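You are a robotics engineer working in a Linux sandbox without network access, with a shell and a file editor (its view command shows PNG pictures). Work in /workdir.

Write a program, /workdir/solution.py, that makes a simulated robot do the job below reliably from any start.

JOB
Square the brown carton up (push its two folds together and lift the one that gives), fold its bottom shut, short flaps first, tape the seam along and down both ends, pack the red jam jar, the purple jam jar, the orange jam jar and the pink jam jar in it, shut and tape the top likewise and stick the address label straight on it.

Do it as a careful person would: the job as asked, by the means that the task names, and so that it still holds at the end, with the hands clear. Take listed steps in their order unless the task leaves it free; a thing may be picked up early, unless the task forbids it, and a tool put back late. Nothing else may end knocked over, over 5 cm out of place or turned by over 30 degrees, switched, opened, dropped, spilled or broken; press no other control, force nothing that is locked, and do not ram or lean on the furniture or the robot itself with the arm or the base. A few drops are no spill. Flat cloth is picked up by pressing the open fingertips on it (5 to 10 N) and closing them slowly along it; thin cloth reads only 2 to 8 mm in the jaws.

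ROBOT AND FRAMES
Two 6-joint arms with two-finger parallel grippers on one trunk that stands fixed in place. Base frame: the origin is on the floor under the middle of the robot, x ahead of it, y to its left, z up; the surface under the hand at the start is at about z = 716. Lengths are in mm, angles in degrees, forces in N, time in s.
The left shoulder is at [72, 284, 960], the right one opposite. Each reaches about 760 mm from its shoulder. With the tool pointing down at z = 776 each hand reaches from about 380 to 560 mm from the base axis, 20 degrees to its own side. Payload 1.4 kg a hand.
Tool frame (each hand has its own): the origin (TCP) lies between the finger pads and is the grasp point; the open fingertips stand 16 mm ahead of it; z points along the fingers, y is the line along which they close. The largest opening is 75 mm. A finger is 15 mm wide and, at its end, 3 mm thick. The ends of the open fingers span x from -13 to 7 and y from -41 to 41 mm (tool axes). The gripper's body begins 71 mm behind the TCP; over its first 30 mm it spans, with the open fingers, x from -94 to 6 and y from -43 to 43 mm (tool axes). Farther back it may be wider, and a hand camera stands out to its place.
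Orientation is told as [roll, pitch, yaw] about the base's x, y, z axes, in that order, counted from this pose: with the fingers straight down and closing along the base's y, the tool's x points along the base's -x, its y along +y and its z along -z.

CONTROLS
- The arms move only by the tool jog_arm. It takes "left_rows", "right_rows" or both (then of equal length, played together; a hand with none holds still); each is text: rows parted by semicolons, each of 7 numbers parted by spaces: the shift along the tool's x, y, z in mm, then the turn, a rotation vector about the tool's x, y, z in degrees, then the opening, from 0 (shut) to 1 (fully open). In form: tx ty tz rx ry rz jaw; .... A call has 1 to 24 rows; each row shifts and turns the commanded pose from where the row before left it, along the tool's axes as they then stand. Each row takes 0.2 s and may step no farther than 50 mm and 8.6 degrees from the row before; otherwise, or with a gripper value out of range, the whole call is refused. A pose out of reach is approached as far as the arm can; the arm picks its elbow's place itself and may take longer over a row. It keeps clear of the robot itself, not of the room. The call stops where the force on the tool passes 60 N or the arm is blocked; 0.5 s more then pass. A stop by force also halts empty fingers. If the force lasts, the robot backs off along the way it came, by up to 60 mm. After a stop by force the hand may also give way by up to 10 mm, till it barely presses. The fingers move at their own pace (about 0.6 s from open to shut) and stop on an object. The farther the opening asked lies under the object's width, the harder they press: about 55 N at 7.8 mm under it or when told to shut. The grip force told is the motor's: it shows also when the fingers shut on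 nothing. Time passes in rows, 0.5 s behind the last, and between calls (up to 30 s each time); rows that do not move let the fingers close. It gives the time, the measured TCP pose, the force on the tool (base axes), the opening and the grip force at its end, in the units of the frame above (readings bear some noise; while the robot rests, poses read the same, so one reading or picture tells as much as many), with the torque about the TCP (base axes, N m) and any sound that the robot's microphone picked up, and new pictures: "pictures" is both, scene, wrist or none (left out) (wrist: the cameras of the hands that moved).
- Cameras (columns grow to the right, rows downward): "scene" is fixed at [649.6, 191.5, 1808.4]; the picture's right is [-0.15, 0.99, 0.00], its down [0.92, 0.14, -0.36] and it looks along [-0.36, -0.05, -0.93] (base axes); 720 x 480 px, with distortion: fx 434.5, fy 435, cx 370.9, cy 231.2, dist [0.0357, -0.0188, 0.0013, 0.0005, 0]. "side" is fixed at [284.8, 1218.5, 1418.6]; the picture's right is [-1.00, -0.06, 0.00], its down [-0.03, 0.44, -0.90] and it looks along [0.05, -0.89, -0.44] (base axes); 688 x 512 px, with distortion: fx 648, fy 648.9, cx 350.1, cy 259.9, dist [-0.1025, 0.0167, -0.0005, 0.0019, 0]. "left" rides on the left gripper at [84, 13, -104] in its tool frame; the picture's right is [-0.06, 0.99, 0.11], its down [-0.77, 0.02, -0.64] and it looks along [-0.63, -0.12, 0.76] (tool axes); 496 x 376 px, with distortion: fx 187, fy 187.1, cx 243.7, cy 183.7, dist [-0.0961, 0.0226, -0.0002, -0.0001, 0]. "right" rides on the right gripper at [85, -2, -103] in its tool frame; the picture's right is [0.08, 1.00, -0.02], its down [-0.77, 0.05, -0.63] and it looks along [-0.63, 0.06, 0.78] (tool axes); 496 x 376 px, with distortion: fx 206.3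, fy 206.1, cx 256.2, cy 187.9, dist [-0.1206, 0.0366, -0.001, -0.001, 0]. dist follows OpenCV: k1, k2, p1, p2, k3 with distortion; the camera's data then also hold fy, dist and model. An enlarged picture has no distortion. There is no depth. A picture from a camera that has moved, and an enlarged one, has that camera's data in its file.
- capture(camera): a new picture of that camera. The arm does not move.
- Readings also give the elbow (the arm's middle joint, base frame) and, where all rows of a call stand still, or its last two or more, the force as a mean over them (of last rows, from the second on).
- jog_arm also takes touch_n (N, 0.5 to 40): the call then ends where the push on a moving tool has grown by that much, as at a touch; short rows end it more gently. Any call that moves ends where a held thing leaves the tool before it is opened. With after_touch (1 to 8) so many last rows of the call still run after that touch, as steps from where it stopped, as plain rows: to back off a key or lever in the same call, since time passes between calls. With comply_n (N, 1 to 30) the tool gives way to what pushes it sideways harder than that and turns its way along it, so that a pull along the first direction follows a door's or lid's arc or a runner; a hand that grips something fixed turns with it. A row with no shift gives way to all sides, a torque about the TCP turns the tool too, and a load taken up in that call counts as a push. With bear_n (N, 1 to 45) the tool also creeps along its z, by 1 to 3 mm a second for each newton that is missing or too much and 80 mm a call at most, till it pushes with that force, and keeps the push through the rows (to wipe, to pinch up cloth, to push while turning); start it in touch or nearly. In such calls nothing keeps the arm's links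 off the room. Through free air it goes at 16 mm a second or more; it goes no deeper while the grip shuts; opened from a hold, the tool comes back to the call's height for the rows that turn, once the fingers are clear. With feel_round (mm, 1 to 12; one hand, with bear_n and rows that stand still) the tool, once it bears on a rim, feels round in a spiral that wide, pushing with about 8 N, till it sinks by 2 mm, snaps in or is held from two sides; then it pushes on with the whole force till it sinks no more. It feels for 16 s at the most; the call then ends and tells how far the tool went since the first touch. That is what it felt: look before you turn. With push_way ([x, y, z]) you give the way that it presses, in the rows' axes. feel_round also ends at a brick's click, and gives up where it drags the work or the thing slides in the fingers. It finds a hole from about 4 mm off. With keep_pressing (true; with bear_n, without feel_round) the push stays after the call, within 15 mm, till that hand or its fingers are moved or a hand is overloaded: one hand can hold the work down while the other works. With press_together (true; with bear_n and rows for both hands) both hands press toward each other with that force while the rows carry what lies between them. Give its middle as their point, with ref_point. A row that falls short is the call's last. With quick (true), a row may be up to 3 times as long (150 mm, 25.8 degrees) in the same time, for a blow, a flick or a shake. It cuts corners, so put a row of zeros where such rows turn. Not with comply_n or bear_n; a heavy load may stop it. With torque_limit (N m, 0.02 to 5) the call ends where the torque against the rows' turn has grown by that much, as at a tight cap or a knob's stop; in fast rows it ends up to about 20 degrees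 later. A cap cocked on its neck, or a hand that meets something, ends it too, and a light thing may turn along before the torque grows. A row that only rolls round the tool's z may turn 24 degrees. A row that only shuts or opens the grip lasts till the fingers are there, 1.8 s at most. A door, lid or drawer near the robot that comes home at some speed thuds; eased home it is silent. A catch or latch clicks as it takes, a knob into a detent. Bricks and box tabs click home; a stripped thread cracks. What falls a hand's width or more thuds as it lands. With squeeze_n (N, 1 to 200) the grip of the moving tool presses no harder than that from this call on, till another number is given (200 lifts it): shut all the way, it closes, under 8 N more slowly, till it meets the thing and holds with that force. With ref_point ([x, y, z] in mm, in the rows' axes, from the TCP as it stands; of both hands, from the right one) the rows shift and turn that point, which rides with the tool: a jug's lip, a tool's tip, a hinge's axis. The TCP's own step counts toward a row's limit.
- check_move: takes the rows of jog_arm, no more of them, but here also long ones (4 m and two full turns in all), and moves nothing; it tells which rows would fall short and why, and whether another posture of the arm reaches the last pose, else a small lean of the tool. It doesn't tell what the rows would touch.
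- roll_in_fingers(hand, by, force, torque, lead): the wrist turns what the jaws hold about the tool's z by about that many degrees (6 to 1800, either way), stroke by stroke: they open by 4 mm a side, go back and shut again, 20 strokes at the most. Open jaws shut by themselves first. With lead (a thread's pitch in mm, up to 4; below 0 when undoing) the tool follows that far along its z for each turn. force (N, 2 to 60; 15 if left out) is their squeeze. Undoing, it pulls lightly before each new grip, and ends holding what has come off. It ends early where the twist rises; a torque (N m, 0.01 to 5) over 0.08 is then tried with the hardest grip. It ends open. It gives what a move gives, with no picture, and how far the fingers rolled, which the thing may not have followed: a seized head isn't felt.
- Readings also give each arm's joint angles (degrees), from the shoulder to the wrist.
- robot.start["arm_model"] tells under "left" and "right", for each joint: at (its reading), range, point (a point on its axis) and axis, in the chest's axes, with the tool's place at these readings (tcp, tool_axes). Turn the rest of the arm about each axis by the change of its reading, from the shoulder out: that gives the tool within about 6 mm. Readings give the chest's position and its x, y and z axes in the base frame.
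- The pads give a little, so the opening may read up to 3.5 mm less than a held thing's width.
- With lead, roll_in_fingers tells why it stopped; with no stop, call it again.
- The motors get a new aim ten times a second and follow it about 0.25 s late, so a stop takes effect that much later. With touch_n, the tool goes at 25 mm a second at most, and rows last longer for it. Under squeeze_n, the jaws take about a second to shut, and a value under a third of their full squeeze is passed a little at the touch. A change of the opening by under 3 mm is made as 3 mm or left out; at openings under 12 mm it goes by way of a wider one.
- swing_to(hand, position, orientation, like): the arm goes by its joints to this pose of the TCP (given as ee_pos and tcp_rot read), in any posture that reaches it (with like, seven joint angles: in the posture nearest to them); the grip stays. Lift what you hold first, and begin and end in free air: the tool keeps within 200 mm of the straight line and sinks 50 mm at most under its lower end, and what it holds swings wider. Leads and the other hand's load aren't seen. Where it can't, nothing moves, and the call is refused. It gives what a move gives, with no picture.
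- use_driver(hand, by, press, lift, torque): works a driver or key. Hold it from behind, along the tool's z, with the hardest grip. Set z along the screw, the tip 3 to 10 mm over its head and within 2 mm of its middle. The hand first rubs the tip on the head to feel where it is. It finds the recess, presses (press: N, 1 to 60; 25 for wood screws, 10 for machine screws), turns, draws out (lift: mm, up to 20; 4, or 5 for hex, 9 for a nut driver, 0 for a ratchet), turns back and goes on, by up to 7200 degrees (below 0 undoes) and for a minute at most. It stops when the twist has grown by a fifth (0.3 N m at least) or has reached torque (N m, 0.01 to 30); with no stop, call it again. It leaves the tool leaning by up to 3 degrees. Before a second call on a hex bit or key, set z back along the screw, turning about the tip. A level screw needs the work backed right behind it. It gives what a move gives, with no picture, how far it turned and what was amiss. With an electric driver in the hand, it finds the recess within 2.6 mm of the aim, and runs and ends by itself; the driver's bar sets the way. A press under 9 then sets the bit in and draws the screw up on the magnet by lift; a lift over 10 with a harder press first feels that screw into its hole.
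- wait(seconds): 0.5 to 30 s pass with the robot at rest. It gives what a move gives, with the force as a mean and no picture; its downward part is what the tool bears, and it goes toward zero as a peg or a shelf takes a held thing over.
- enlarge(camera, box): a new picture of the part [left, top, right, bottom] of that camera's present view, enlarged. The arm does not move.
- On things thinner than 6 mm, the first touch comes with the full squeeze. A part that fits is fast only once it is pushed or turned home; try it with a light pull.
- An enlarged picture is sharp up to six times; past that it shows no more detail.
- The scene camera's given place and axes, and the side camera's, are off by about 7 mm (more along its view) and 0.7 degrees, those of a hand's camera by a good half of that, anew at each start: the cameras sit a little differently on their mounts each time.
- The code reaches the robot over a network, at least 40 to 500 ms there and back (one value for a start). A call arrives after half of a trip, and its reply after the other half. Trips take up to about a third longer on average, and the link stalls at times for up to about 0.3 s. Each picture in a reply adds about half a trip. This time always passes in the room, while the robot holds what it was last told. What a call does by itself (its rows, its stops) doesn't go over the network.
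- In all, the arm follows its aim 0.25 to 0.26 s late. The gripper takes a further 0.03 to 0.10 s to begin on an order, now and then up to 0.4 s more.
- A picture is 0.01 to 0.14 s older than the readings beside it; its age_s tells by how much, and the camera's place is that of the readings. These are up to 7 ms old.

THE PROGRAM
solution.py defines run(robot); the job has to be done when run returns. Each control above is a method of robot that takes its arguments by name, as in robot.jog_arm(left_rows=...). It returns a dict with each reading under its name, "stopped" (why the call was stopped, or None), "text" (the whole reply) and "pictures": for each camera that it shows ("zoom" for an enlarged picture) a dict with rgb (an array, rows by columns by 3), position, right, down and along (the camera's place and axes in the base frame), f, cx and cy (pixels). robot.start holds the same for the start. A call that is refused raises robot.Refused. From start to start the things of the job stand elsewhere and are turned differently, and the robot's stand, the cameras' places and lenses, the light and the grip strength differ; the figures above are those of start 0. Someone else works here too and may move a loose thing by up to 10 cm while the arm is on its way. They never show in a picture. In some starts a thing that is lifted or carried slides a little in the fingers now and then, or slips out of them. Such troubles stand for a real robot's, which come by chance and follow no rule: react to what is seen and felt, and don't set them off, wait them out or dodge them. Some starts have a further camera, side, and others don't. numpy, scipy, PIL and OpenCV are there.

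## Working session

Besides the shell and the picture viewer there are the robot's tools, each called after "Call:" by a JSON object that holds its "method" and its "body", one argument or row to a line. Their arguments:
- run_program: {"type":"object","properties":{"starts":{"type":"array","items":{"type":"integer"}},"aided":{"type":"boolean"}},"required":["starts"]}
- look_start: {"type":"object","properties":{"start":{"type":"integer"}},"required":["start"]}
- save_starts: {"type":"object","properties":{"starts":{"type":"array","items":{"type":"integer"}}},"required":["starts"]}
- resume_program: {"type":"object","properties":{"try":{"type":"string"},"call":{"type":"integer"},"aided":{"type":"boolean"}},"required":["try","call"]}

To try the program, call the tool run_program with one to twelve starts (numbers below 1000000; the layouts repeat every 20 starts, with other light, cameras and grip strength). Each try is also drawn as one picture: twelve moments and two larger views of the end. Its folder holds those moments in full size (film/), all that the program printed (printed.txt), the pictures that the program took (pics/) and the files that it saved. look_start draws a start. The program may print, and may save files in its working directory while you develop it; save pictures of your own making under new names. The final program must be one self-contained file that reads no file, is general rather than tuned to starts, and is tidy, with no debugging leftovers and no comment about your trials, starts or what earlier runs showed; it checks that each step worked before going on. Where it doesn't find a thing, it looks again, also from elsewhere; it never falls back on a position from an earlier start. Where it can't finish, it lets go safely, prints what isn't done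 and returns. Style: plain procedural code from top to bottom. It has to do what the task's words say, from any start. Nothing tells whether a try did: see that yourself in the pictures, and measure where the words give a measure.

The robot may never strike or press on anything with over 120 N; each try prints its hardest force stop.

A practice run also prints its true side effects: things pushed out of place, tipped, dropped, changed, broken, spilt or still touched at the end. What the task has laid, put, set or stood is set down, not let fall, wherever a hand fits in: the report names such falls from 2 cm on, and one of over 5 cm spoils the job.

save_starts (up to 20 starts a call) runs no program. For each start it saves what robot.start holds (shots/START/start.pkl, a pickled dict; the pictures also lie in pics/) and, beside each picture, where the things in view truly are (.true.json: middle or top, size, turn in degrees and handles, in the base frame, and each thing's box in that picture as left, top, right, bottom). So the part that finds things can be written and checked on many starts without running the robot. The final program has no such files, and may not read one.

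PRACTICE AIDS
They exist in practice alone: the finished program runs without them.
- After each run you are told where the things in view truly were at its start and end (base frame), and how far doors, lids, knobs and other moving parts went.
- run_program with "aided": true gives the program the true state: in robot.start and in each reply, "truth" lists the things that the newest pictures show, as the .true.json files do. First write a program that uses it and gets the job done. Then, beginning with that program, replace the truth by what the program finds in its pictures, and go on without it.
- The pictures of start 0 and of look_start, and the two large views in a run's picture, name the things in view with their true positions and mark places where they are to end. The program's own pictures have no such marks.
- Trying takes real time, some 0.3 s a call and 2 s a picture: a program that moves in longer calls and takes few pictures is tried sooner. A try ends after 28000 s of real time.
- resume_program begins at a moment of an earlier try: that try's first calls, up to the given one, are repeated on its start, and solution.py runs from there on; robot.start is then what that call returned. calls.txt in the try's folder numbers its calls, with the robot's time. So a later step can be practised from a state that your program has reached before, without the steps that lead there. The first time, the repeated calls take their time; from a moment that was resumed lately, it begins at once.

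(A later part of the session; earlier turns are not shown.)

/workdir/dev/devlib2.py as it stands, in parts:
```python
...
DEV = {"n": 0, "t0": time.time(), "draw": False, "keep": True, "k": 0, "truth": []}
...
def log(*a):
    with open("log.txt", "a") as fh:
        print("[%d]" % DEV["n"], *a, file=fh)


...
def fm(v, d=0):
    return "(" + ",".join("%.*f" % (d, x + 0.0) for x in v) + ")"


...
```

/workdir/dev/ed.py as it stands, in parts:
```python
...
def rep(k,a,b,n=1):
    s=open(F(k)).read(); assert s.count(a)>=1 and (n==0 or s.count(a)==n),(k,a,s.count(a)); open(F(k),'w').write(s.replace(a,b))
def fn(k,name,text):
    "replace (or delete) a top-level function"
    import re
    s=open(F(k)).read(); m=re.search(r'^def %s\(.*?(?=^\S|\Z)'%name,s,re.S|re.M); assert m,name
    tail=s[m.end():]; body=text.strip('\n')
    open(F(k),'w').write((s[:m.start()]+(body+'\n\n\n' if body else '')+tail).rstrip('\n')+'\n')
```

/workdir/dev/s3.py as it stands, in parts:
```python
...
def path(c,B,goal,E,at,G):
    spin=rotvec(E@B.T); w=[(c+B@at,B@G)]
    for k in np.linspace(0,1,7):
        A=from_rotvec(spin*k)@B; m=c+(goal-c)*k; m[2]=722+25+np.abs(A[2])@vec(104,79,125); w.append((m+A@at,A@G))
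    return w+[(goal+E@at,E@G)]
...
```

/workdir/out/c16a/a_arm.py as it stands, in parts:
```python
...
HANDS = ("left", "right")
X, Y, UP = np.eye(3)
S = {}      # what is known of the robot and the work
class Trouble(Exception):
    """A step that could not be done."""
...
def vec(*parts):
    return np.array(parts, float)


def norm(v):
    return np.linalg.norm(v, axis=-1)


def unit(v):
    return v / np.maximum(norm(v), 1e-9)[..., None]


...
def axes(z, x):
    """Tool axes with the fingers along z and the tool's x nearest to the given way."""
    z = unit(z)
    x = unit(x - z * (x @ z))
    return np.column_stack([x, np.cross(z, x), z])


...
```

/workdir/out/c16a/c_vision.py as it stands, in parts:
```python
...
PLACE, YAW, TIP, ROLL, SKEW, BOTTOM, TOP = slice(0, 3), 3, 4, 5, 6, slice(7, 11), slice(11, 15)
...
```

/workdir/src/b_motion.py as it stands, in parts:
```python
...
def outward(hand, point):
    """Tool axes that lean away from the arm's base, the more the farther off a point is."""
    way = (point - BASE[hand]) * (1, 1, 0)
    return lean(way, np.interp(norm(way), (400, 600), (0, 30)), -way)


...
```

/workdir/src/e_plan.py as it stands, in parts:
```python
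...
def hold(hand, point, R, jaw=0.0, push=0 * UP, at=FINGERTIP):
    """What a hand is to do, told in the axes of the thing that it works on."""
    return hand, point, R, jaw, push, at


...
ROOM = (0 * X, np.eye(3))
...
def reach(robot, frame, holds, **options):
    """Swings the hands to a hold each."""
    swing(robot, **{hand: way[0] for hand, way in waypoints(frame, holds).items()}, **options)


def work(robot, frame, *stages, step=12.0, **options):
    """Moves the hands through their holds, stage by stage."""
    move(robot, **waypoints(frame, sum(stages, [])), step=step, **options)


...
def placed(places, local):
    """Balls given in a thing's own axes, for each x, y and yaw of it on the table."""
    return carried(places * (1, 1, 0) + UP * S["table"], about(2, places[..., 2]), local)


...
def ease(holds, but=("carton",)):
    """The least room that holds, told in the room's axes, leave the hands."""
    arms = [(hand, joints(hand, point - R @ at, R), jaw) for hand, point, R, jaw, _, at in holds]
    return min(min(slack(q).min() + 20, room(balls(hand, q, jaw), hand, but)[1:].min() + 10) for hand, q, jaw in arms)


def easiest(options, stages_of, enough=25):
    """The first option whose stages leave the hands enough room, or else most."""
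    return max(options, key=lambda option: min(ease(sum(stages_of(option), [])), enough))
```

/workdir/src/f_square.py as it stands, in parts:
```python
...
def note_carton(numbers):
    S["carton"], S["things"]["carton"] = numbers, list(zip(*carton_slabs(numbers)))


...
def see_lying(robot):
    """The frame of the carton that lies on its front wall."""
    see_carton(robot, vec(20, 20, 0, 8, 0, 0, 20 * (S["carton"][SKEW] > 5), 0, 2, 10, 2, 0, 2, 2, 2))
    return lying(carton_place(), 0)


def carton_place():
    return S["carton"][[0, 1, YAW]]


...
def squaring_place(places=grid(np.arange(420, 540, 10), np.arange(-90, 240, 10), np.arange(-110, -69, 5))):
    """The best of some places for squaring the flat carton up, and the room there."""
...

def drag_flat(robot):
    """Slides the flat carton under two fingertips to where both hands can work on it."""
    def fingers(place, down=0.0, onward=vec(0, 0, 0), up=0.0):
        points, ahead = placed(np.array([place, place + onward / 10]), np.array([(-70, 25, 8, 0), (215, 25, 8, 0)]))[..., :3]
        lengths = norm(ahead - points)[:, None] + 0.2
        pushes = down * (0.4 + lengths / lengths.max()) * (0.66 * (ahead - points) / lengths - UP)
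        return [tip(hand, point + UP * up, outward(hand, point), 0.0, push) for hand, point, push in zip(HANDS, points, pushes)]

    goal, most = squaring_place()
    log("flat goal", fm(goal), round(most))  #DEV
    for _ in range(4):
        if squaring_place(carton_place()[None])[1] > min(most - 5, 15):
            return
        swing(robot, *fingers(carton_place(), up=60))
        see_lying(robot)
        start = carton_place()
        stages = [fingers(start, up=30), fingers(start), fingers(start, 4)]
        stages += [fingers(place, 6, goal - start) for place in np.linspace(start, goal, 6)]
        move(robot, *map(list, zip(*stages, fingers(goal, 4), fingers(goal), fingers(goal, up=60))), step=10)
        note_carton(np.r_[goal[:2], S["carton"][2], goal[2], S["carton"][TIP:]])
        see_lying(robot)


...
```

```bash
cd /workdir && cat dev/ed.py && python3 - <<'EOF'
import sys; sys.path.insert(0,'dev')
from ed import *
fn('f','drag_flat','''def fold_holders(place, y, squeeze=0.0, out=0.0, up=0.0, onward=vec(0, 0, 0)):
    """The fingertips against the two folds of the flat carton at a place, told in the room's axes."""
    points, ahead = placed(np.array([place, place + onward / 10]), np.array([(-106 - out, y, up, 0), (256 + out, y, up, 0)]))[..., :3]
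    pushes = squeeze * (unit(points[::-1] - points) - 0.6 * UP) + 3 * (ahead - points) / (norm(ahead - points)[:, None] + 2)
    return [hold(hand, point, outward(hand, point), 0.0, push) for hand, point, push in zip(HANDS, points, pushes)]


def slide_flat(robot):
    """Slides the flat carton between the hands to where both can work on it."""
    goal, most = squaring_place()
    log("flat goal", fm(goal), round(most))  #DEV
    for _ in range(4):
        if squaring_place(carton_place()[None])[1] > min(most - 5, 15):
            return
        y = easiest((25, 0, 50, -25, 75, -50), lambda y: [fold_holders(place, y, out=18) for place in np.linspace(carton_place(), goal, 3)])
        log("y", y, [round(ease(fold_holders(place, y, out=18))) for place in np.linspace(carton_place(), goal, 3)])  #DEV
        reach(robot, ROOM, fold_holders(carton_place(), y, out=18, up=60))
        see_lying(robot)
        start = carton_place()
        work(robot, ROOM, *[fold_holders(start, y, *stage) for stage in ((0, 18, 30), (0, 18, -2), (5, 0, 0))],
             *[fold_holders(place, y, 5, onward=goal - start) for place in np.linspace(start, goal, 6)],
             *[fold_holders(goal, y, *stage) for stage in ((5, 0, 0), (0, 18, 0), (0, 18, 60))], step=10)
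        note_carton(np.r_[goal[:2], S["carton"][2], goal[2], S["carton"][TIP:]])
        see_lying(robot)
''')
rep('f','            drag_flat(robot)','            slide_flat(robot)')
EOF
grep -n drag_flat src/*.py dev/*.py dev/whole.txt | head; grep "===== 2" runs/093_start{81,100,64,67}/log.txt; dev/rs "093/83@80 091/54@78" 'see_lying(robot)
slide_flat(robot)'
```

```text
import glob
def F(k): return glob.glob('/workdir/src/%s_*.py'%k)[0] if len(k)==1 else '/workdir/'+k
def rep(k,a,b,n=1):
    s=open(F(k)).read(); assert s.count(a)>=1 and (n==0 or s.count(a)==n),(k,a,s.count(a)); open(F(k),'w').write(s.replace(a,b))
def fn(k,name,text):
    "replace (or delete) a top-level function"
    import re
    s=open(F(k)).read(); m=re.search(r'^def %s\(.*?(?=^\S|\Z)'%name,s,re.S|re.M); assert m,name
    tail=s[m.end():]; body=text.strip('\n')
    open(F(k),'w').write((s[:m.start()]+(body+'\n\n\n' if body else '')+tail).rstrip('\n')+'\n')
dev/whole.txt:11:    drag_flat(robot); open_folds(robot); set_creases(robot); S["carton"][SKEW]=90; note_carton(S["carton"])
runs/093_start81/log.txt:[79] ===== 2 square the carton up 162
runs/093_start100/log.txt:[93] ===== 2 square the carton up 219
runs/093_start64/log.txt:[79] ===== 2 square the carton up 181
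runs/093_start67/log.txt:[78] ===== 2 square the carton up 168
[(124.7, '093_start83', 80), (118.1, '091_start54', 78)]
```

Call:
{"method": "resume_program", "body": {
  "try": "093_start83",
  "call": 80,
  "aided": true
}}

```text
start 83: the program ran to its end; ended at 181 s after 23 calls; force stops 0; side effects: none; picture: runs/096_start83/film.png
truly, at the start (base frame, mm): jam jar middle [354.0, -365.0, 765.0], turned 19.0 degrees; brown carton inside top [303.0, 29.0, 805.0], turned -114.0 degrees; jam jar middle [258.0, -346.0, 765.0], turned 100.0 degrees; jam jar middle [233.0, -450.0, 765.0], turned -85.0 degrees; jam jar middle [310.0, -451.0, 765.0], turned -69.0 degrees; address label middle [369.0, 367.0, 802.0], turned -103.0 degrees; brown carton left bottom flap middle [276.0, 69.0, 735.0], turned to 0.0 degrees (shut 90.0, open 0.0); brown carton front bottom flap middle [263.0, 47.0, 728.0], turned to 0.0 degrees (shut 90.0, open 0.0); brown carton left wall middle [352.0, 36.0, 735.0], turned to 2.0 degrees (shut 90.0, open 0.0); brown carton back bottom flap middle [203.0, -90.0, 737.0], turned to 0.0 degrees (shut 90.0, open 0.0); brown carton back top flap middle [361.0, -159.0, 737.0], turned to 0.0 degrees (shut 90.0, open 0.0); brown carton right wall middle [272.0, -148.0, 731.0], turned to 2.0 degrees (shut 90.0, open 0.0); brown carton back wall middle [282.0, -125.0, 737.0], turned to 178.0 degrees (shut 90.0, open 0.0); jar tray middle [278.0, -410.0, 733.0], turned -106.0 degrees; brown carton left top flap middle [427.0, 3.0, 735.0], turned to 0.0 degrees (shut 90.0, open 0.0); brown carton right bottom flap middle [196.0, -115.0, 731.0], turned to -0.0 degrees (shut 90.0, open 0.0)
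truly, at the end (base frame, mm): brown carton middle [432.0, -57.0, 728.0], turned -73.0 degrees; jam jar middle [354.0, -365.0, 765.0], turned 19.0 degrees; brown carton inside top [392.0, -69.0, 805.0], turned -73.0 degrees; jam jar middle [258.0, -346.0, 765.0], turned 100.0 degrees; jam jar middle [233.0, -450.0, 765.0], turned -85.0 degrees; jam jar middle [310.0, -451.0, 765.0], turned -69.0 degrees; address label middle [369.0, 367.0, 802.0], turned -103.0 degrees; brown carton left wall middle [425.0, -33.0, 735.0], turned to 2.0 degrees (shut 90.0, open 0.0); brown carton left top flap middle [504.0, -9.0, 734.0], turned to 0.3 degrees (shut 90.0, open 0.0); brown carton back top flap middle [558.0, -176.0, 737.0], turned to 0.5 degrees (shut 90.0, open 0.0); brown carton back wall middle [475.0, -201.0, 737.0], turned to 178.0 degrees (shut 90.0, open 0.0); brown carton front top flap middle [515.0, -32.0, 728.0], turned to 0.0 degrees (shut 90.0, open 0.0); brown carton left bottom flap middle [346.0, -56.0, 735.0], turned to 0.0 degrees (shut 90.0, open 0.0); brown carton front bottom flap middle [350.0, -82.0, 728.0], turned to 0.0 degrees (shut 90.0, open 0.0); brown carton back bottom flap middle [392.0, -225.0, 737.0], turned to 0.0 degrees (shut 90.0, open 0.0); yellow t-shirt middle [789.0, -279.0, 732.0], its own corners (two of the hem, then the upper outer ends) [[671.0, -108.0, 728.0], [659.0, -441.0, 728.0], [765.0, -347.0, 732.0], [775.0, -210.0, 732.0]], the middle of its top edge [689.0, -275.0, 732.0], 52% lying open
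truly, parts that move: brown carton left bottom flap turns from 90 (shut) to 0 (open) degrees: 0 at the start, 0 to 0 on the way, 0 at the end; brown carton front bottom flap turns from 90 (shut) to 0 (open) degrees: 0 at the start, 0 to 0 on the way, 0 at the end; brown carton left wall turns from 90 (shut) to 0 (open) degrees: 2 at the start, 2 to 2 on the way, 2 at the end; brown carton back bottom flap turns from 90 (shut) to 0 (open) degrees: 0 at the start, 0 to 0 on the way, 0 at the end; brown carton back top flap turns from 90 (shut) to 0 (open) degrees: 0 at the start, 0 to 0.5 on the way, 0.5 at the end; brown carton right wall turns from 90 (shut) to 0 (open) degrees: 2 at the start, 2 to 2 on the way, 2 at the end; brown carton back wall turns from 90 (shut) to 0 (open) degrees: 178 at the start, 178 to 178 on the way, 178 at the end; brown carton left top flap turns from 90 (shut) to 0 (open) degrees: 0 at the start, 0 to 0.4 on the way, 0.3 at the end
calls 103 real 90
```

```bash
cd /workdir && cut -c1-100 runs/096_start83/log.txt | sed 's/ sk2 .*) L(/ L(/'
```

```text
[81] see 1 (340,14,729) y-113 t0 r0 sk2 (0,0,4,-0)(0,0,-0,0) (0.83) sd0.6 
[81] flat goal (450,-60,-70) 20
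[81] y 75 [23, 57, 53]
[83] see 1 (340,14,729) y-113 t0 r0 sk2 (0,0,4,-0)(0,0,-0,1) (0.79,0.79) sd0.8 ERR (-1,1,1) y0 t-0 r
[87] see 1 (412,-45,729) y-76 t0 r0 sk2 (0,0,4,0)(0,0,1,1) (1.00) sd0.9 ERR (-1,1,1) y-0 t0 r0 sk0 (
[87] y 25 [53, 59, 58]
[89]    renew l 17 (-0.6,-1.5,0.1) (-0.6,-0.6,-0.5)
[90] see 1 (412,-45,729) y-77 t0 r0 sk2 (0,0,5,1)(0,0,1,1) (0.98) sd0.9 ERR (-0,1,1) y-0 t0 r-0 sk0 
[93] see 1 (427,-51,729) y-74 t0 r0 sk2 (0,0,5,1)(0,0,2,1) (0.96) sd0.9 ERR (0,1,1) y-0 t0 r-0 sk0 (
[93] y 25 [58, 60, 58]
[95] see 1 (427,-51,729) y-74 t0 r0 sk2 (0,0,5,1)(0,0,2,1) (0.95) sd0.9 ERR (0,1,1) y-0 t0 r-0 sk0 (
[98] see 1 (431,-54,729) y-74 t0 r0 sk2 (0,0,5,1)(0,0,3,1) (0.94) sd0.8 ERR (0,1,1) y-0 t0 r-0 sk0 (
[98] y 25 [57, 60, 58]
[100] see 1 (431,-54,729) y-74 t0 r0 sk2 (0,0,5,2)(0,0,3,1) (0.94) sd0.8 ERR (0,1,1) y-0 t0 r-0 sk0 
[103] see 1 (433,-56,729) y-74 t0 r0 sk2 (0,0,5,2)(0,0,3,1) (0.95) sd0.8 ERR (0,1,1) y-0 t0 r0 sk0 (
```

```bash
cd /workdir && sed -i 's/drag_flat/slide_flat/' dev/whole.txt && python3 - <<'EOF'
import sys; sys.path.insert(0,'dev')
from ed import *
rep('f','- 0.6 * UP) + 3 * (ahead','- 0.4 * UP) + 4 * (ahead')
fn('f','slide_flat','''def slide_flat(robot):
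    """Slides the flat carton between the hands to where both can work on it."""
    goal, most = squaring_place()
    aim = goal
    log("flat goal", fm(goal), round(most))  #DEV
    for _ in range(4):
        if squaring_place(carton_place()[None])[1] > min(most - 5, 15):
            return
        y = easiest((25, 0, 50, -25, 75, -50), lambda y: [fold_holders(place, y, out=18) for place in np.linspace(carton_place(), aim, 3)])
        log("y", y, [round(ease(fold_holders(place, y, out=18))) for place in np.linspace(carton_place(), goal, 3)])  #DEV
        reach(robot, ROOM, fold_holders(carton_place(), y, out=18, up=60))
        see_lying(robot)
        start = carton_place()
        work(robot, ROOM, *[fold_holders(start, y, *stage) for stage in ((0, 18, 30), (0, 18, -2), (5, 0, 0))],
             *[fold_holders(place, y, 5, onward=aim - start) for place in np.linspace(start, aim, 6)],
             *[fold_holders(aim, y, *stage) for stage in ((5, 0, 0), (0, 18, 0), (0, 18, 60))], step=10)
        note_carton(np.r_[goal[:2], S["carton"][2], goal[2], S["carton"][TIP:]])
        see_lying(robot)
        aim = goal + np.clip(aim - goal + 0.7 * (goal - carton_place()), (-30, -30, -8), (30, 30, 8))
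    if squaring_place(carton_place()[None])[1] < min(most - 12, 5):
        raise Trouble("the carton does not slide")
''')
EOF
dev/rs "093/83@80 093/81@79 093/100@93 093/64@79 093/67@78" 'see_lying(robot)
slide_flat(robot)'
```

```text
[(124.7, '093_start83', 80), (109.2, '093_start81', 79), (159.2, '093_start100', 93), (123.6, '093_start64', 79), (108.7, '093_start67', 78)]
```

Call:
{"method": "resume_program", "body": {
  "try": "093_start100",
  "call": 93,
  "aided": true
}}

```text
start 100: the program ran to its end; ended at 205 s after 18 calls; force stops 0; side effects: none; picture: runs/097_start100/film.png
truly, at the start (base frame, mm): brown carton middle [369.0, 43.0, 718.0], turned -121.0 degrees; jam jar middle [200.0, -473.0, 756.0], turned 165.0 degrees; brown carton inside top [333.0, 65.0, 794.0], turned -121.0 degrees; jam jar middle [276.0, -470.0, 756.0], turned 31.0 degrees; jam jar middle [204.0, -359.0, 756.0], turned -46.0 degrees; jam jar middle [298.0, -369.0, 756.0], turned 140.0 degrees; address label middle [305.0, 418.0, 791.0], turned -88.0 degrees; brown carton back bottom flap middle [218.0, -41.0, 727.0], turned to 0.0 degrees (shut 90.0, open 0.0); brown carton back wall middle [292.0, -85.0, 727.0], turned to 178.0 degrees (shut 90.0, open 0.0); brown carton front bottom flap middle [295.0, 88.0, 718.0], turned to 0.0 degrees (shut 90.0, open 0.0); brown carton left bottom flap middle [311.0, 107.0, 724.0], turned to 0.0 degrees (shut 90.0, open 0.0); brown carton right bottom flap middle [208.0, -64.0, 720.0], turned to -0.0 degrees (shut 90.0, open 0.0); brown carton left wall middle [382.0, 65.0, 724.0], turned to 2.0 degrees (shut 90.0, open 0.0); brown carton right wall middle [279.0, -107.0, 720.0], turned to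 2.0 degrees (shut 90.0, open 0.0); brown carton back top flap middle [366.0, -129.0, 727.0], turned to 0.0 degrees (shut 90.0, open 0.0); brown carton front top flap middle [443.0, -1.0, 718.0], turned to 0.0 degrees (shut 90.0, open 0.0)
truly, at the end (base frame, mm): brown carton middle [471.0, -91.0, 718.0], turned -75.0 degrees; jam jar middle [200.0, -473.0, 756.0], turned 165.0 degrees; brown carton inside top [430.0, -102.0, 794.0], turned -75.0 degrees; jam jar middle [276.0, -470.0, 756.0], turned 31.0 degrees; jam jar middle [204.0, -359.0, 756.0], turned -46.0 degrees; jam jar middle [298.0, -369.0, 756.0], turned 140.0 degrees; address label middle [305.0, 418.0, 791.0], turned -88.0 degrees; brown carton left wall middle [465.0, -67.0, 724.0], turned to 2.0 degrees (shut 90.0, open 0.0); brown carton back wall middle [509.0, -236.0, 727.0], turned to 178.0 degrees (shut 90.0, open 0.0); brown carton left top flap middle [545.0, -46.0, 724.0], turned to 0.3 degrees (shut 90.0, open 0.0); brown carton back top flap middle [592.0, -214.0, 726.0], turned to 0.5 degrees (shut 90.0, open 0.0); brown carton right bottom flap middle [435.0, -281.0, 720.0], turned to 0.1 degrees (shut 90.0, open 0.0); brown carton left bottom flap middle [385.0, -87.0, 724.0], turned to 0.0 degrees (shut 90.0, open 0.0); brown carton front top flap middle [555.0, -69.0, 718.0], turned to 0.0 degrees (shut 90.0, open 0.0); brown carton back bottom flap middle [425.0, -258.0, 727.0], turned to 0.0 degrees (shut 90.0, open 0.0); brown carton front bottom flap middle [387.0, -113.0, 718.0], turned to 0.1 degrees (shut 90.0, open 0.0)
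truly, parts that move: brown carton back bottom flap turns from 90 (shut) to 0 (open) degrees: 0 at the start, 0 to 0 on the way, 0 at the end; brown carton back wall turns from 90 (shut) to 0 (open) degrees: 178 at the start, 178 to 178 on the way, 178 at the end; brown carton front bottom flap turns from 90 (shut) to 0 (open) degrees: 0 at the start, 0 to 0.1 on the way, 0.1 at the end; brown carton left bottom flap turns from 90 (shut) to 0 (open) degrees: 0 at the start, 0 to 0 on the way, 0 at the end; brown carton right bottom flap turns from 90 (shut) to 0 (open) degrees: -0 at the start, -0 to 0.1 on the way, 0.1 at the end; brown carton left wall turns from 90 (shut) to 0 (open) degrees: 2 at the start, 2 to 2 on the way, 2 at the end; brown carton right wall turns from 90 (shut) to 0 (open) degrees: 2 at the start, 2 to 2 on the way, 2 at the end; brown carton back top flap turns from 90 (shut) to 0 (open) degrees: 0 at the start, 0 to 0.5 on the way, 0.5 at the end
calls 111 real 265
```

```bash
cd /workdir && cut -c1-80 runs/097_start100/log.txt;  dev/f 093 67 1 22 3
```

```text
[94] see 1 (367,45,719) y-121 t0 r0 sk2 (0,0,-2,0)(0,0,0,0) (0.84) sd0.6 ERR (-2
[94] flat goal (470,-90,-75) 25
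[94] y 75 [15, 60, 53]
[96]    renew l 19 (-0.4,1.4,-1.6) (0.1,-0.4,-0.2)
[97] see 1 (367,45,719) y-121 t0 r0 sk2 (0,0,-2,0)(0,0,1,0) (0.84) sd0.8 ERR (-2
[101] see 1 (468,-102,719) y-70 t0 r0 sk2 (0,0,1,0)(0,0,1,0) (0.99) sd0.8 ERR (-
[101] y 25 [56, 56, 57]
[103] see 1 (468,-101,719) y-70 t0 r0 sk2 (0,0,0,0)(0,0,1,0) (0.99) sd0.9 ERR (-
[106] see 1 (479,-84,719) y-80 t0 r0 sk2 (0,0,0,0)(0,0,1,0) (1.00) sd0.9 ERR (-1
[106] y 25 [58, 57, 57]
[108] see 1 (479,-84,719) y-80 t0 r0 sk2 (0,0,0,0)(0,0,1,0) (1.00) sd0.9 ERR (-1
[111] see 1 (470,-89,719) y-76 t0 r0 sk2 (0,0,0,0)(0,0,1,0) (1.00) sd0.9 ERR (-1
[175] fold 92 F3.9 lag -5 (-37,0,0,96) at (0,1,-1) r(-42,-15,43) l(102,10,101) F(1,0,-4) F(0,0,-5)
[179] @ near (390,27,847) y27 sk90 (-37,0,0,47) L(487,0,232) F(0,0,1) g75 R(369,-85,200) F(8,5,-18) g48
[181] fold 24 F4.5 lag -16 (-37,19,0,47) at (1,1,-1) l(81,7,105) r(-52,-14,91) F(-4,0,-2) F(13,1,-17)
[183] fold 42 F2.9 lag -2 (-37,25,0,47) at (1,1,-1) l(76,8,103) r(-53,-14,91) F(-4,0,-3) F(12,1,-17)
[185] fold 60 F2.7 lag 0 (-37,47,0,47) at (1,1,-1) l(58,8,89) r(-53,-12,91) F(-2,-1,-4) F(11,1,-17)
[187] fold 90 F2.7 lag 9 (-37,78,0,47) at (1,1,-1) l(44,8,63) r(-53,-14,90) F(0,-2,-6) F(10,0,-17)
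[188] see 1 (386,26,848) y27 sk89 (-33,81,-2,93) (0.90)
[188] off -7
[190] see 1 (386,26,848) y27 sk89 (-32,81,-2,95) (0.90)
[190] off -6
[192] @ short (388,26,849) y28 sk91 (-37,89,0,37) L(421,-33,176) F(0,-1,-7) g74 R(321,-111,271) F(-1,0,1) g41
[194] see 2 (387,27,848) y28 sk91 (-34,81,-2,95) (0.82)
[202] @ bent (386,40,845) y26 t89 r0 sk88 (-37,86,1,41) L(426,-24,174) F(0,-2,-7) g74 R(341,-133,243) F(0,0,0) g38
[208] fold 66 F6.8 lag -12 (-37,94,4,42) at (8,21,-3) r(-7,-77,59) l(6,0,47) F(1,7,-5) F(0,-3,-8)
[212] @ out (379,53,843) y27 t89 r0 sk88 (-37,55,1,42) L(353,89,273) F(0,0,0) g0 R(445,-89,167) F(-1,7,-13) g0
[212] flat (2,26,10)
[214] see 2 (375,49,848) y28 sk86 (-38,90,91,90) (0.33,0.49)
[218] see 2 (375,50,848) y28 sk89 (-36,89,90,90) (0.35,0.56)
[222] fold 24 F4.0 lag 56 (4,55,-1,43) at (15,5,-2) l(-11,71,122) r(-14,-78,45) F(-2,-19,-15) F(6,15,-19)
[224] fold 24 F9.6 lag 54 (4,55,-1,43) at (15,3,-1) l(-11,71,122) r(-15,-76,45) F(-2,-23,-17) F(7,20,-19)
[226] fold 24 F10.0 lag 55 (4,55,-1,43) at (15,3,-1) l(-11,71,122) r(-15,-77,45) F(-2,-24,-17) F(7,21,-20)
[228] fold 24 F10.0 lag 55 (4,55,-1,43) at (15,3,-1) l(-11,71,122) r(-15,-77,45) F(-2,-24,-17) F(7,21,-20)
[228] TROUBLE the flap does not fold fold_flaps:1791 fold:1682
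[236] see 3 (389,60,848) y24 sk93 (24,89,90,90) (0.68,0.64,0.68,0.69)
[239] see 3 (388,60,848) y25 sk94 (-7,89,-1,90) (0.66,0.72,0.65,0.66,0.69,0.68,0.61,0.63,0.66,0.67,0.63,0.64,0.67,0.72,0.64,0.68,0.71,0.66,0.70)
[242] see 3 (389,60,848) y24 sk94 (-9,52,-1,88) (0.70,0.66,0.67,0.68,0.68,0.72,0.74,0.74,0.74,0.72,0.74,0.74,0.74,0.69,0.70,0.71,0.70,0.71,0.66)
```

```bash
cd /workdir && cat src/g_fold.py
```

```text
# ---------------------------------------------------------------- standing the carton up

# A standing carton's frame lies at its middle, with x along the seam, away from the robot. The flaps that are up count as the top ones.
ON_FLAPS, ON_BOTTOM, HALF_BULK, PINCH_HIGH = HALF_HIGH + FLAP, HALF_HIGH + CARD, vec(104, 79, 125), 102


def resting(middle, turned, skew, below, above):
    """The numbers of a carton with its middle at a place."""
    numbers = np.r_[0, 0, 0, turned, skew, np.full(4, below), above]
    numbers[PLACE] = middle - carton_slabs(numbers)[0][:4].mean(axis=0)
    return numbers


def carton_frame():
    return carton_slabs(S["carton"])[0][:4].mean(axis=0), about(2, S["carton"][YAW])


def see_standing(robot, cameras=HANDS, free=None, others=()):
    taped = S["carton"][BOTTOM][0] > 45
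    doubt = np.r_[20, 20, 1.0 * taped, 10, 1.5 * taped, 0, 1 if taped else 12, np.zeros(4), np.full(4, 4)]
    see_carton(robot, doubt, cameras, cameras if free is None else free, others)
    return carton_frame()


def watch_carton(robot, hands=HANDS):
    swing(robot, **{hand: watching(hand, carton_frame()[0]) for hand in hands})


def flap_pinch(hand, end, slant, jaw, skew=90.0):
    """A hand's fingers astride the upright short flap at the far (1) or the near (-1) end, slanting in from the hand's side."""
    side, A = (1 if hand == "left" else -1), about(2, 90 - skew)
    point = end * HALF_LONG * X + side * 15 * A[:, 1] + PINCH_HIGH * UP
    return [hold(hand, point, A @ lean(-side * Y, slant, side * Y), jaw, at=0 * X)]


def pinch_flap(robot, hand):
    grip(robot, **{hand: 0.0})
    if opening(hand) < 1.0:
        raise Trouble("the flap was missed")


SLANTS = (52, 60, 44, 68, 36)


def uprighting(hand, askew):
    """The frames through which the carton goes from lying to standing, told by the short wall that a hand holds.
    A pinch that comes askew by some degrees first turns the carton on the table."""
    wall, W, _ = (part[3 if hand == "left" else 1] for part in carton_slabs(S["carton"]))
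    B = np.column_stack([W[:, 2], -W[:, 0], -W[:, 1]]) @ about(1, askew)
    wall, (goal, E) = wall - PINCH_HIGH * (W[:, 1] + B[:, 2]), lying(S["spot"] - (0, 0, 10), ON_FLAPS)
    frames = [(wall + HALF_LONG * B[:, 0], B)]
    for part in np.linspace(0, 1, 13):
        A = from_rotvec(rotvec(E @ B.T) * part) @ B
        middle = wall + (goal - HALF_LONG * E[:, 0] - wall) * part + HALF_LONG * A[:, 0]
        middle[2] = S["table"] + np.interp(part, (0, 0.5, 1), (8, 25, 16)) + np.abs(A[2]) @ HALF_BULK
        frames.append((middle, A))
    return frames + [(middle - 14 * UP, A)]


def stand_up(robot):
    """Takes the squared carton by a bottom flap and stands it on its top flaps."""
    def merit(option):
        hand, slant, askew = option
        frames, bulk = uprighting(hand, askew)[::2], grid(*np.linspace(-HALF_BULK, HALF_BULK, 5).T, [0])
        gap = min(room(carried(*frame, bulk), None, ("carton",))[1:].min() for frame in frames)
        return min(ease([moved(frame, flap_pinch(hand, -1, slant, 0.8))[0] for frame in frames]), 20) + min(gap, 10) / 2 - askew / 3

    hand, slant, askew = max([(hand, slant, askew) for hand in HANDS[::-1] for slant in SLANTS for askew in range(0, 30, 5)], key=merit)
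    log("pinch", hand, slant, askew, round(merit((hand, slant, askew)) + askew / 3))  #DEV
    around, pinch = (flap_pinch(hand, -1, slant, jaw) for jaw in (0.8, 0.0))
    swing(robot, **{other(hand): aside(other(hand))})
    approach(robot, uprighting(hand, askew)[0], shifted(around, 0, 70), lambda robot: see_lying(robot) and uprighting(hand, askew)[0])
    frames = uprighting(hand, askew)
    work(robot, frames[0], shifted(around, 0, 70), around)
    pinch_flap(robot, hand)
    peek(robot, "pinched")  #DEV
    work(robot, ROOM, *[moved(frame, pinch) for frame in frames[1:]], step=15)
    peek(robot, "stood")  #DEV
    grip(robot, **{hand: 0.8})
    work(robot, frames[-1], shifted(around, 30 * UP, 45))
    side = 1 if hand == "left" else -1
    note_carton(resting(lying(S["spot"], ON_FLAPS)[0], (S["spot"][2] - 6 - 6 * side, 90, 0), 94 - 6 * side, 0, -17 * vec(1 + side, 0, 1 - side, 0)))


def wall_clamp(x, z, squeeze, out=0.0, bearing=0.0):
    """Fingertips on both long walls, between which the carton can swing."""
    return opposed(hold("left", vec(x, 78.5 + out, z), lean(vec(0.3, -1, 0), 48, -X), 0.0, UP * bearing),
                   hold("right", vec(x, -78.5 - out, z), lean(vec(0.3, 1, 0), 48, -X), 0.0, UP * bearing), squeeze)


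def move_by_flaps(robot, goal):
    """Takes the open carton by both short flaps, squares it and stands it at a goal."""
    frame, skew = carton_frame(), S["carton"][SKEW]
    grasps = [(hand, end, easiest(SLANTS, lambda slant: [moved(at, flap_pinch(hand, end, slant, 0.8, skew)) for at in (frame, goal)]))
              for hand, end in zip(HANDS, (1, -1))]

    def pinches(jaw, skew):
        return sum((flap_pinch(*grasp, jaw, skew) for grasp in grasps), [])

    frame = approach(robot, frame, shifted(pinches(0.8, skew), 35 * UP, 45), see_standing)
    work(robot, frame, pinches(0.8, skew))
    grip(robot, 0.0, 0.0)
    peek(robot, "both")  #DEV
    work(robot, ROOM, moved(frame, shifted(pinches(0.0, skew), 10 * UP)), moved(goal, shifted(pinches(0.0, 90 - 0.8 * (skew - 90)), 10 * UP)),
         moved(goal, shifted(pinches(0.0, 90), 10 * UP) + pinches(0.0, 90)), degrees=4)
    peek(robot, "trued")  #DEV
    grip(robot, 0.6, 0.6)
    work(robot, goal, shifted(pinches(0.6, 90), 35 * UP, 45))


def move_by_walls(robot, goal):
    reach(robot, carton_frame(), wall_clamp(0, 30, 0, 40))
    work(robot, carton_frame(), wall_clamp(0, 10, 0, 15), wall_clamp(0, 10, 0), wall_clamp(0, 10, 7))
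    work(robot, goal, wall_clamp(0, 10, 7), wall_clamp(0, 10, 7), wall_clamp(0, 10, 0), wall_clamp(0, 30, 0, 40))


def set_right(robot):
    """Stands the carton square on the spot where it is worked on."""
    for _ in range(4):
        watch_carton(robot)
        middle, upright = see_standing(robot)[0], flap(NEAR) < 10
        goal = lying(S["spot"], middle[2] - S["table"])
        off = max(norm(middle - goal[0]) / 16, abs(S["carton"][YAW] - S["spot"][2]) / 5, upright * abs(S["carton"][SKEW] - 90) / 3)
        if off < (1 if upright else 1.5):
            return
        (move_by_flaps if upright else move_by_walls)(robot, goal)
        note_carton(resting(goal[0], (S["spot"][2], 90, 0), 90, S["carton"][BOTTOM][0], S["carton"][TOP]))
    raise Trouble("the carton does not stand square")


# ---------------------------------------------------------------- folding

ALL = LEFT, FAR, RIGHT, NEAR = [0, 1, 2, 3]
SHORT_HINGE = 44.4
ELASTIC = 14.0      # degrees that a flap folds before its crease yields


def flap_push(hand, hinge, out, angle, radius, R, force, jaw=0.0, at=FINGERTIP):
    """A finger on the outside of a flap that is folded in by an angle."""
    along, normal = UP * cos(angle) - out * sin(angle), out * cos(angle) + UP * sin(angle)
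    return hold(hand, hinge + along * radius + normal * 3 + UP * 2 * sin(angle), R, jaw, -force * normal, at)


def pushing(one, push):
    return (*one[:4], push, one[5])


def bearing_down(one):
    """A hold whose push is turned a little downward, so that the carton neither tips nor slides."""
    level, down = one[4] * (1, 1, 0), -one[4][2]
    return pushing(one, unit(level) * max(norm(level) - down / 4, 0) - UP * (down + norm(level) / 4))


def far_pinch(jaw, force=0.0):
    return hold("left", vec(HALF_LONG, 10, SHORT_HINGE + 58), lean(-Y, 28, Y), jaw, -UP * force)


def near_folder(angle, force, radius=66, jaw=0.0):
    return flap_push("right", vec(-HALF_LONG, -14, SHORT_HINGE), -X, angle, radius, lean(vec(1, 0.4, 0), 35, -Y), force, jaw, vec(0, -39 * jaw, 16))


def near_holder(angle, force, jaw=0.55):
    """The right hand with one finger on the near short flap and the other before the near wall, which keeps the carton from sliding."""
    return near_folder(angle, force, 28, jaw)


def far_folder(angle, force, radius=66):
    """The open left hand with one finger on the far short flap."""
    return bearing_down(flap_push("left", vec(HALF_LONG, 10, SHORT_HINGE), X, angle, radius, lean(-Y, 28, Y), force, 1.0, vec(0, 40, 16)))


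def both_holder(force):
    """The open left hand with a finger on each short flap."""
    return hold("left", vec(0, 10, SHORT_HINGE + 2), lean(-Y, 28, Y), 1.0, -UP * force)


def right_bender(angle, jaw, force=0.0):
    """The right hand's fingers astride the near end of the right long flap, turning with it."""
    A = about(0, -angle)
    return [hold("right", vec(-77, -HALF_SHORT, HALF_HIGH) + 54 * A[:, 2], A @ lean(X, 60, -X), jaw, -UP * force, 0 * X)]


def right_finger(angle, force, radius, x=0.0, roll=0.0):
    way = vec(0.3, 1, 0)
    return bearing_down(flap_push("right", vec(x, -HALF_SHORT, HALF_HIGH), -Y, angle, radius, lean(way, 39, way) @ about(2, roll), force))


def right_folder(angle, force):
    """The right hand on the right long flap, rolled so that its camera passes the left hand."""
    return right_finger(angle, force, np.interp(angle, (50, 90), (60, 50)), roll=20)


def left_folder(angle, force):
    return flap_push("left", vec(0, HALF_SHORT, HALF_HIGH), Y, angle, np.interp(angle, (-30, 10, 90), (52, 57, 53)), lean(-Y, 37, -X), force)


def seam_holder(force, angle=90.0, radius=87):
    """The right hand's fingers over the edge of the right long flap; when it is shut, they lie across the seam."""
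    return [right_finger(angle, force, radius, 30)]


def side_holder(force):
    return [right_finger(90, force, 27)]


def spreaders(angle, force):
    """Fingertips inside both long flaps, which they bend outward by an angle."""
    return opposed(*[flap_push(hand, vec(0, side * HALF_SHORT, HALF_HIGH), -side * Y, angle - flap(which), 55, lean(-side * Y, 12, -X), 0)
                     for hand, side, which in (("left", 1, LEFT), ("right", -1, RIGHT))], -force)


def sprung(angles):
    """Where flaps come to rest after they have been folded to some angles."""
    return np.minimum(angles, np.maximum(0.7 * (angles - ELASTIC), 0))


def flap(which):
    return S["carton"][TOP][which]


def with_flap(which, angle):
    numbers = S["carton"].copy()
    numbers[TOP][which] = angle
    return numbers


def note_flap(which, angle):
    note_carton(with_flap(which, angle))


def see_flaps(robot):
    """Finds where each flap has come to rest after the hands have let go."""
    watch_carton(robot)
    see_standing(robot, others=[with_flap(ALL, sprung(flap(ALL)))])
    for pair in ([LEFT, RIGHT], [FAR, NEAR], [LEFT, RIGHT]):
        see_standing(robot, others=[with_flap(pair, angles) for angles in itertools.product((0, 25, 52, 88), repeat=2)])


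def is_shut(robot):
    """Whether the flaps, all folded by now, stay down without the hands."""
    watch_carton(robot)
    see_standing(robot, others=[with_flap([LEFT, RIGHT], sprung(90))])
    return flap(ALL).min() > 75


def fold(robot, frame, anchor, folder, which, goal, force):
    """Folds a flap to an angle while the other hand holds the carton, pushing harder or softer as the flap lags or leads."""
    def pair(angle):
        pusher = folder(angle, np.interp(angle, (rest, yielding), (0, force)))
        return opposed(anchor, pushing(pusher, pusher[4] * UP), max(pusher[4] @ inward, 0))

    upright, shut, rest, yielding = folder(0, 0)[1], folder(90, 0)[1], flap(which), max(flap(which), 0) / 0.7 + ELASTIC
    inward, hinge = unit((shut - upright) * (1, 1, 0)), vec(*upright[:2], shut[2])
    angles = [rest] + [angle for angle in (24, 42, 60) if yielding < angle < goal - 15] + [goal]
    for first, last in zip(angles, angles[1:]):
        way = sweep(first, last, 4)
        note_flap(which, last)
        for _ in range(4):
            work(robot, frame, *map(pair, way))
            finger = upright - lag_of(frame, folder(0, 0)) + lag_of(frame, anchor) * (1, 1, 0) - hinge
            lag = wrap(last - atan(finger @ inward, finger[2]))
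            tell_fold(robot, frame, pair(last)[::-1], last, force, lag)  #DEV
            force, way = np.clip(force + lag * (0.08 + 0.12 * sin(last) ** 2), 2, 10), [last]
            if lag < 9:
                break
        if not -22 < lag < 16:
            raise Trouble("the flap does not fold")
    note_flap(which, goal - lag)


def spread_long_flaps(robot):
    """Bends the long flaps outward, since one that leans in catches the edges of the short ones."""
    inside = spreaders(-22, 0)
    frame = approach(robot, carton_frame(), shifted(inside, 60 * UP), see_standing)
    work(robot, frame, inside, spreaders(0, 0), spreaders(14, 6), spreaders(22, 6), spreaders(22, 6), spreaders(0, 0), inside, shifted(inside, 60 * UP), step=8)
    note_flap([LEFT, RIGHT], flap([LEFT, RIGHT]) - 6)
    peek(robot, "spread")  #DEV


def crease_near_flap(robot):
    """Holds the carton by the far short flap, folds the near one and lets both go."""
    ready = [far_pinch(0.7)] + shifted([near_folder(flap(NEAR), 0)], -30 * X)
    frame = approach(robot, carton_frame(), shifted(ready, 55 * UP), see_standing)
    work(robot, frame, ready)
    pinch_flap(robot, "left")
    fold(robot, frame, far_pinch(0.0, 6), near_folder, NEAR, 92, 5)
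    work(robot, frame, [near_folder(80, 1), near_folder(65, 0)], shifted([near_folder(55, 0)], vec(-6, 0, 8)), [far_pinch(0.0)], step=8)
    grip(robot, 1.0)
    note_flap(NEAR, sprung(flap(NEAR)))


def fold_short_flaps(robot):
    """Holds the carton by the near short flap and folds the far one. The open left hand is left holding both down."""
    ready = shifted([far_folder(flap(FAR), 0)], 10 * X) + shifted([near_holder(60, 0, 0.85)], vec(-11, 0, 7))
    if flap(NEAR) < 40:
        crease_near_flap(robot)
    else:
        approach(robot, carton_frame(), shifted(ready, 70 * UP), see_standing)
    frame, radius = carton_frame(), 62
    work(robot, frame, ready, [near_holder(65, 0, 0.85), near_holder(75, 3, 0.85), near_holder(90, 6, 0.85), near_holder(90, 6)], step=8)
    peek(robot, "near")  #DEV
    note_flap(NEAR, 90)
    fold(robot, frame, near_holder(90, 6), far_folder, FAR, 90, 4.5)
    for tries_left in (3, 2, 1, 0):
        frame = see_standing(robot, ())
        off = abs(lag_of(frame, both_holder(0))[0])
        log("off", round(lag_of(frame, both_holder(0))[0]))  #DEV
        if off < 6.5:
            break
        if off > 25 or not tries_left:
            raise Trouble("the fingers do not come down on both short flaps")
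        work(robot, frame, [far_folder(angle, 0) for angle in (80, 60, 45)], [far_folder(angle, max(angle - 55, 0) / 10, radius) for angle in sweep(45, 90)])
        radius -= lag_of(frame, both_holder(0))[0]
    work(robot, frame, [both_holder(4), both_holder(6), near_holder(90, 2), near_holder(90, 0)], shifted([near_holder(90, 0)], vec(-30, 0, 110)))
    peek(robot, "short")  #DEV


def bend_long_flap(robot, frame):
    """Breaks the right long flap's stiff crease by turning it between the fingers, which does not shove the carton."""
    reach(robot, frame, shifted(right_bender(flap(RIGHT), 0.6), 0, 60))
    work(robot, frame, right_bender(flap(RIGHT), 0.6))
    pinch_flap(robot, "right")
    work(robot, frame, *[right_bender(angle, 0.0, 5) for angle in sweep(flap(RIGHT), 46)], right_bender(26, 0.0), degrees=4)
    grip(robot, right=0.5)
    work(robot, frame, shifted(right_bender(26, 0.5), 0, 60))
    note_flap(RIGHT, sprung(46))
    peek(robot, "bent")  #DEV


def trap_short_flaps(robot):
    """Folds the right long flap over the short ones while the left hand draws out from under it."""
    frame = see_standing(robot, ("right",))
    if flap(RIGHT) < 16:
        bend_long_flap(robot, frame)
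    reach(robot, frame, shifted([right_folder(flap(RIGHT), 0)], vec(0, -30, 30)))
    work(robot, frame, shifted([right_folder(flap(RIGHT), 0)], -15 * Y))
    holding = shifted([both_holder(0)], -lag_of(frame, both_holder(0)) * X)
    fold(robot, frame, pushing(*holding, -6.5 * UP), right_folder, RIGHT, 66, 6.8)
    work(robot, frame, [pushing(*holding, -6.5 * UP), pushing(right_folder(66, 0), -12 * UP)])
    work(robot, frame, shifted(holding, vec(0, 22, 54)), shifted(holding, vec(0, 60, 120)), shifted([left_folder(flap(LEFT), 0)], vec(0, 40, 60)),
         [pushing(right_folder(angle, 0), -12 * UP) for angle in (68, 76, 90)], step=15)
    peek(robot, "out")  #DEV


def hold_seam(robot):
    """Moves the right hand from its long flap to the seam, where it holds both, and takes the left hand away."""
    frame, radius = see_standing(robot, ()), 91
    for _ in range(3):
        work(robot, frame, *[shifted([right_folder(angle, 0)], UP * (90 - angle) / 3) for angle in (75, 60, 45)], shifted(seam_holder(0, 45), 8 * UP),
             *[seam_holder((angle - 50) / 8, angle, radius) for angle in sweep(50, 90)], seam_holder(16, 90, radius))
        _, short, low = lag_of(frame, *seam_holder(0))
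        log("seam", round(short), round(low))  #DEV
        if abs(short) < 6 and max(abs(low), abs(lag_of(frame, left_folder(90, 0))[2])) < 12:
            return work(robot, frame, seam_holder(16) + [left_folder(90, 0)], shifted([left_folder(90, 0)], vec(0, 60, 70)), step=15)
        work(robot, frame, seam_holder(0), shifted(seam_holder(0, 75), 5 * UP))
        radius += np.clip(short, -8, 8)
    raise Trouble("the long flaps do not lie flat")


def fold_flaps(robot):
    """Folds the short flaps, and the long ones over them. The right hand is left holding the seam shut."""
    if flap(RIGHT) < 40:
        fold_short_flaps(robot)
        trap_short_flaps(robot)
    else:
        approach(robot, carton_frame(), shifted([left_folder(flap(LEFT), 0), right_folder(45, 0)], 25 * UP, 45), see_standing)
        work(robot, carton_frame(), [pushing(right_folder(angle, 0), (45 - angle) / 4.5 * UP) for angle in sweep(45, 90)])
    frame = carton_frame()
    log("flat", fm(lag_of(frame, right_folder(90, 0))))  #DEV
    if abs(lag_of(frame, right_folder(90, 0))[2]) > 12:
        raise Trouble("the long flap has slipped from the finger")
    note_flap([FAR, RIGHT, NEAR], 90)
    frame = see_standing(robot, ("left",))
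    reach(robot, frame, shifted([left_folder(flap(LEFT), 0)], vec(0, 40, 60)))
    work(robot, frame, shifted([left_folder(flap(LEFT), 0)], 25 * Y), [right_folder(90, 14)])
    fold(robot, frame, right_folder(90, 14), left_folder, LEFT, 88, 7.8 if abs(flap(LEFT)) < 20 else 4)
    work(robot, frame, [left_folder(90, 11), right_folder(90, 9)])
    note_flap(ALL, 90)
    robot.wait(seconds=6)
    hold_seam(robot)
    peek(robot, "held", ("scene", "left"))  #DEV
```

```bash
cd /workdir && sed -n '/===== 4/,/^\[181\]/p' runs/093_start67/log.txt | grep -v "renew\|~lean" | cut -c1-170 | sed 's/ERR.*//' | tail -12; echo; sed -n '/===== 11/,/TROUBLE/p' runs/093_start67/log.txt | grep -v "renew\|~lean" | sed 's/ERR.*//; s/ t90 r-\?0//; s/(90,90,90,90)//' | cut -c1-170 | tail -32; grep -h "@ stood\|@ pinched\|pinch " runs/093_start67/log.txt runs/091_start47/log.txt | cut -c1-170
```

```text
[142] see 3 (403,27,848) y16 t90 r0 sk88 (0,0,0,0)(-34,2,-2,-0) (0.83) sd0.7 
[146] see 3 (402,27,848) y16 t90 r0 sk87 (0,0,0,0)(-33,2,-1,-1) (0.69,0.69) sd0.9 
[150] @ both (406,27,848) y16 t90 r0 sk88 (nan,0,nan,0)(-37,1,0,-0) L(525,-15,218) F(0,-0,-1) g3 R(331,-79,214) F(-0,0,-0) g3
[152] @ trued (394,26,849) y27 t90 r-0 sk89 (nan,0,nan,0)(-37,0,0,-0) L(518,8,218) F(1,-0,-0) g3 R(341,-93,216) F(0,1,-1) g3
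[160] see 3 (389,24,848) y27 t90 r0 sk89 (0,0,0,0)(-36,1,-1,-2) (0.75,0.75) sd0.7 
[164] see 3 (390,25,848) y27 t90 r0 sk90 (0,0,0,0)(-34,1,-1,-1) (0.60,0.60) sd0.7 
[169]   fold 24 F5.0 lag -3 (-37,1,0,25) at (1,0,-0) ytrs (-1,0,-0,-1) r(-79,-15,106) l(98,10,101) F(4,0,-2) F(-4,-1,-5)
[171]   fold 42 F4.7 lag -3 (-37,0,0,43) at (0,1,-1) ytrs (-1,-0,0,-1) r(-62,-15,94) l(99,9,101) F(3,0,-3) F(-3,-0,-5)
[173]   fold 60 F4.2 lag -2 (-37,0,0,60) at (0,1,-1) ytrs (-1,-0,0,-1) r(-51,-14,80) l(100,9,102) F(3,0,-4) F(-2,-0,-5)
[175]   fold 92 F3.9 lag -5 (-37,0,0,96) at (0,1,-1) ytrs (-1,-0,0,-1) r(-42,-15,43) l(102,10,101) F(1,-0,-4) F(-0,0,-5)
[179] @ near (390,27,847) y27 t90 r0 sk90 (nan,nan,0,0)(-37,0,0,47) L(487,0,232) F(0,-0,1) g75 R(369,-85,200) F(8,5,-18) g48
[181]   fold 24 F4.5 lag -16 (-37,19,0,47) at (1,1,-1) ytrs (-0,-0,0,0) l(81,7,105) r(-52,-14,91) F(-4,-0,-2) F(13,1,-17)

[563] ===== 11 shut and tape the top 1809
[568] see 3 (394,29,776) y26 sk88 (6,-0,1,-2) (0.92) sd0.8 
[572] see 3 (394,28,776) y27 sk88 (6,1,0,-3) (0.76,0.76) sd0.9 
[578]   fold 24 F5.0 lag 15 (6,1,1,2) at (2,0,-2) ytrs (-1,-0,0,-2) r(-103,-18,103) l(95,9,100) F(14,1,-11) F(-5,0,-4)
[580]   fold 24 F6.5 lag 13 (6,1,1,2) at (2,0,-3) ytrs (-1,-0,0,-2) r(-102,-17,103) l(94,9,100) F(15,1,-12) F(-6,-0,-4)
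[582]   fold 24 F7.8 lag 12 (6,1,1,2) at (2,0,-3) ytrs (-1,-0,0,-2) r(-102,-17,103) l(93,9,99) F(16,1,-12) F(-7,-0,-4)
[584]   fold 24 F9.1 lag 11 (6,1,1,2) at (2,0,-2) ytrs (-1,-0,0,-2) r(-102,-17,103) l(93,8,99) F(17,1,-12) F(-8,-0,-4)
[586]   fold 42 F10.0 lag 25 (6,1,1,2) at (2,0,-2) ytrs (-1,0,-0,-2) r(-104,-17,80) l(93,8,100) F(17,1,-16) F(-7,-0,-4)
[588]   fold 42 F10.0 lag 24 (6,1,1,2) at (2,0,-2) ytrs (-1,0,-0,-2) r(-104,-17,80) l(93,9,100) F(17,1,-15) F(-7,-0,-4)
[590]   fold 42 F10.0 lag 24 (6,1,1,2) at (2,0,-2) ytrs (-1,0,0,-2) r(-104,-17,80) l(93,8,100) F(17,1,-15) F(-7,-0,-4)
[592]   fold 42 F10.0 lag 24 (6,1,1,2) at (2,0,-2) ytrs (-1,0,-0,-2) r(-104,-17,80) l(93,8,100) F(17,1,-15) F(-7,-0,-4)
[592] TROUBLE the flap does not fold shut_and_tape:2236 fold_flaps:1778 fold_short_flaps:1711 crease_near_flap:1701 fold:1682
[125] pinch left 52 10 25
[133] @ pinched (498,3,726) y-77 t-0 r-0 sk92 (0,1,-37,1)(nan,nan,0,0) L(382,82,83) F(1,0,-1) g3 R(112,-630,314) F(-0,-0,-0) g0
[136] @ stood (453,-119,848) y-173 t90 r8 sk88 (nan,0,0,nan)(0,0,-37,1) L(330,-70,222) F(1,-2,-1) g3 R(112,-630,314) F(-0,-0,-0) g0
[122] pinch left 44 15 25
[129] @ pinched (536,35,726) y-70 t-0 r-0 sk92 (0,1,-36,-1)(nan,nan,0,0) L(416,103,84) F(-0,0,-0) g3 R(113,-628,313) F(-0,-0,-0) g0
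[132] @ stood (403,28,850) y-111 t-91 r53 sk91 (-36,-0,0,1)(0,0,nan,nan) L(331,-69,220) F(1,-1,-1) g3 R(113,-628,313) F(-0,-0,-0) g0
```

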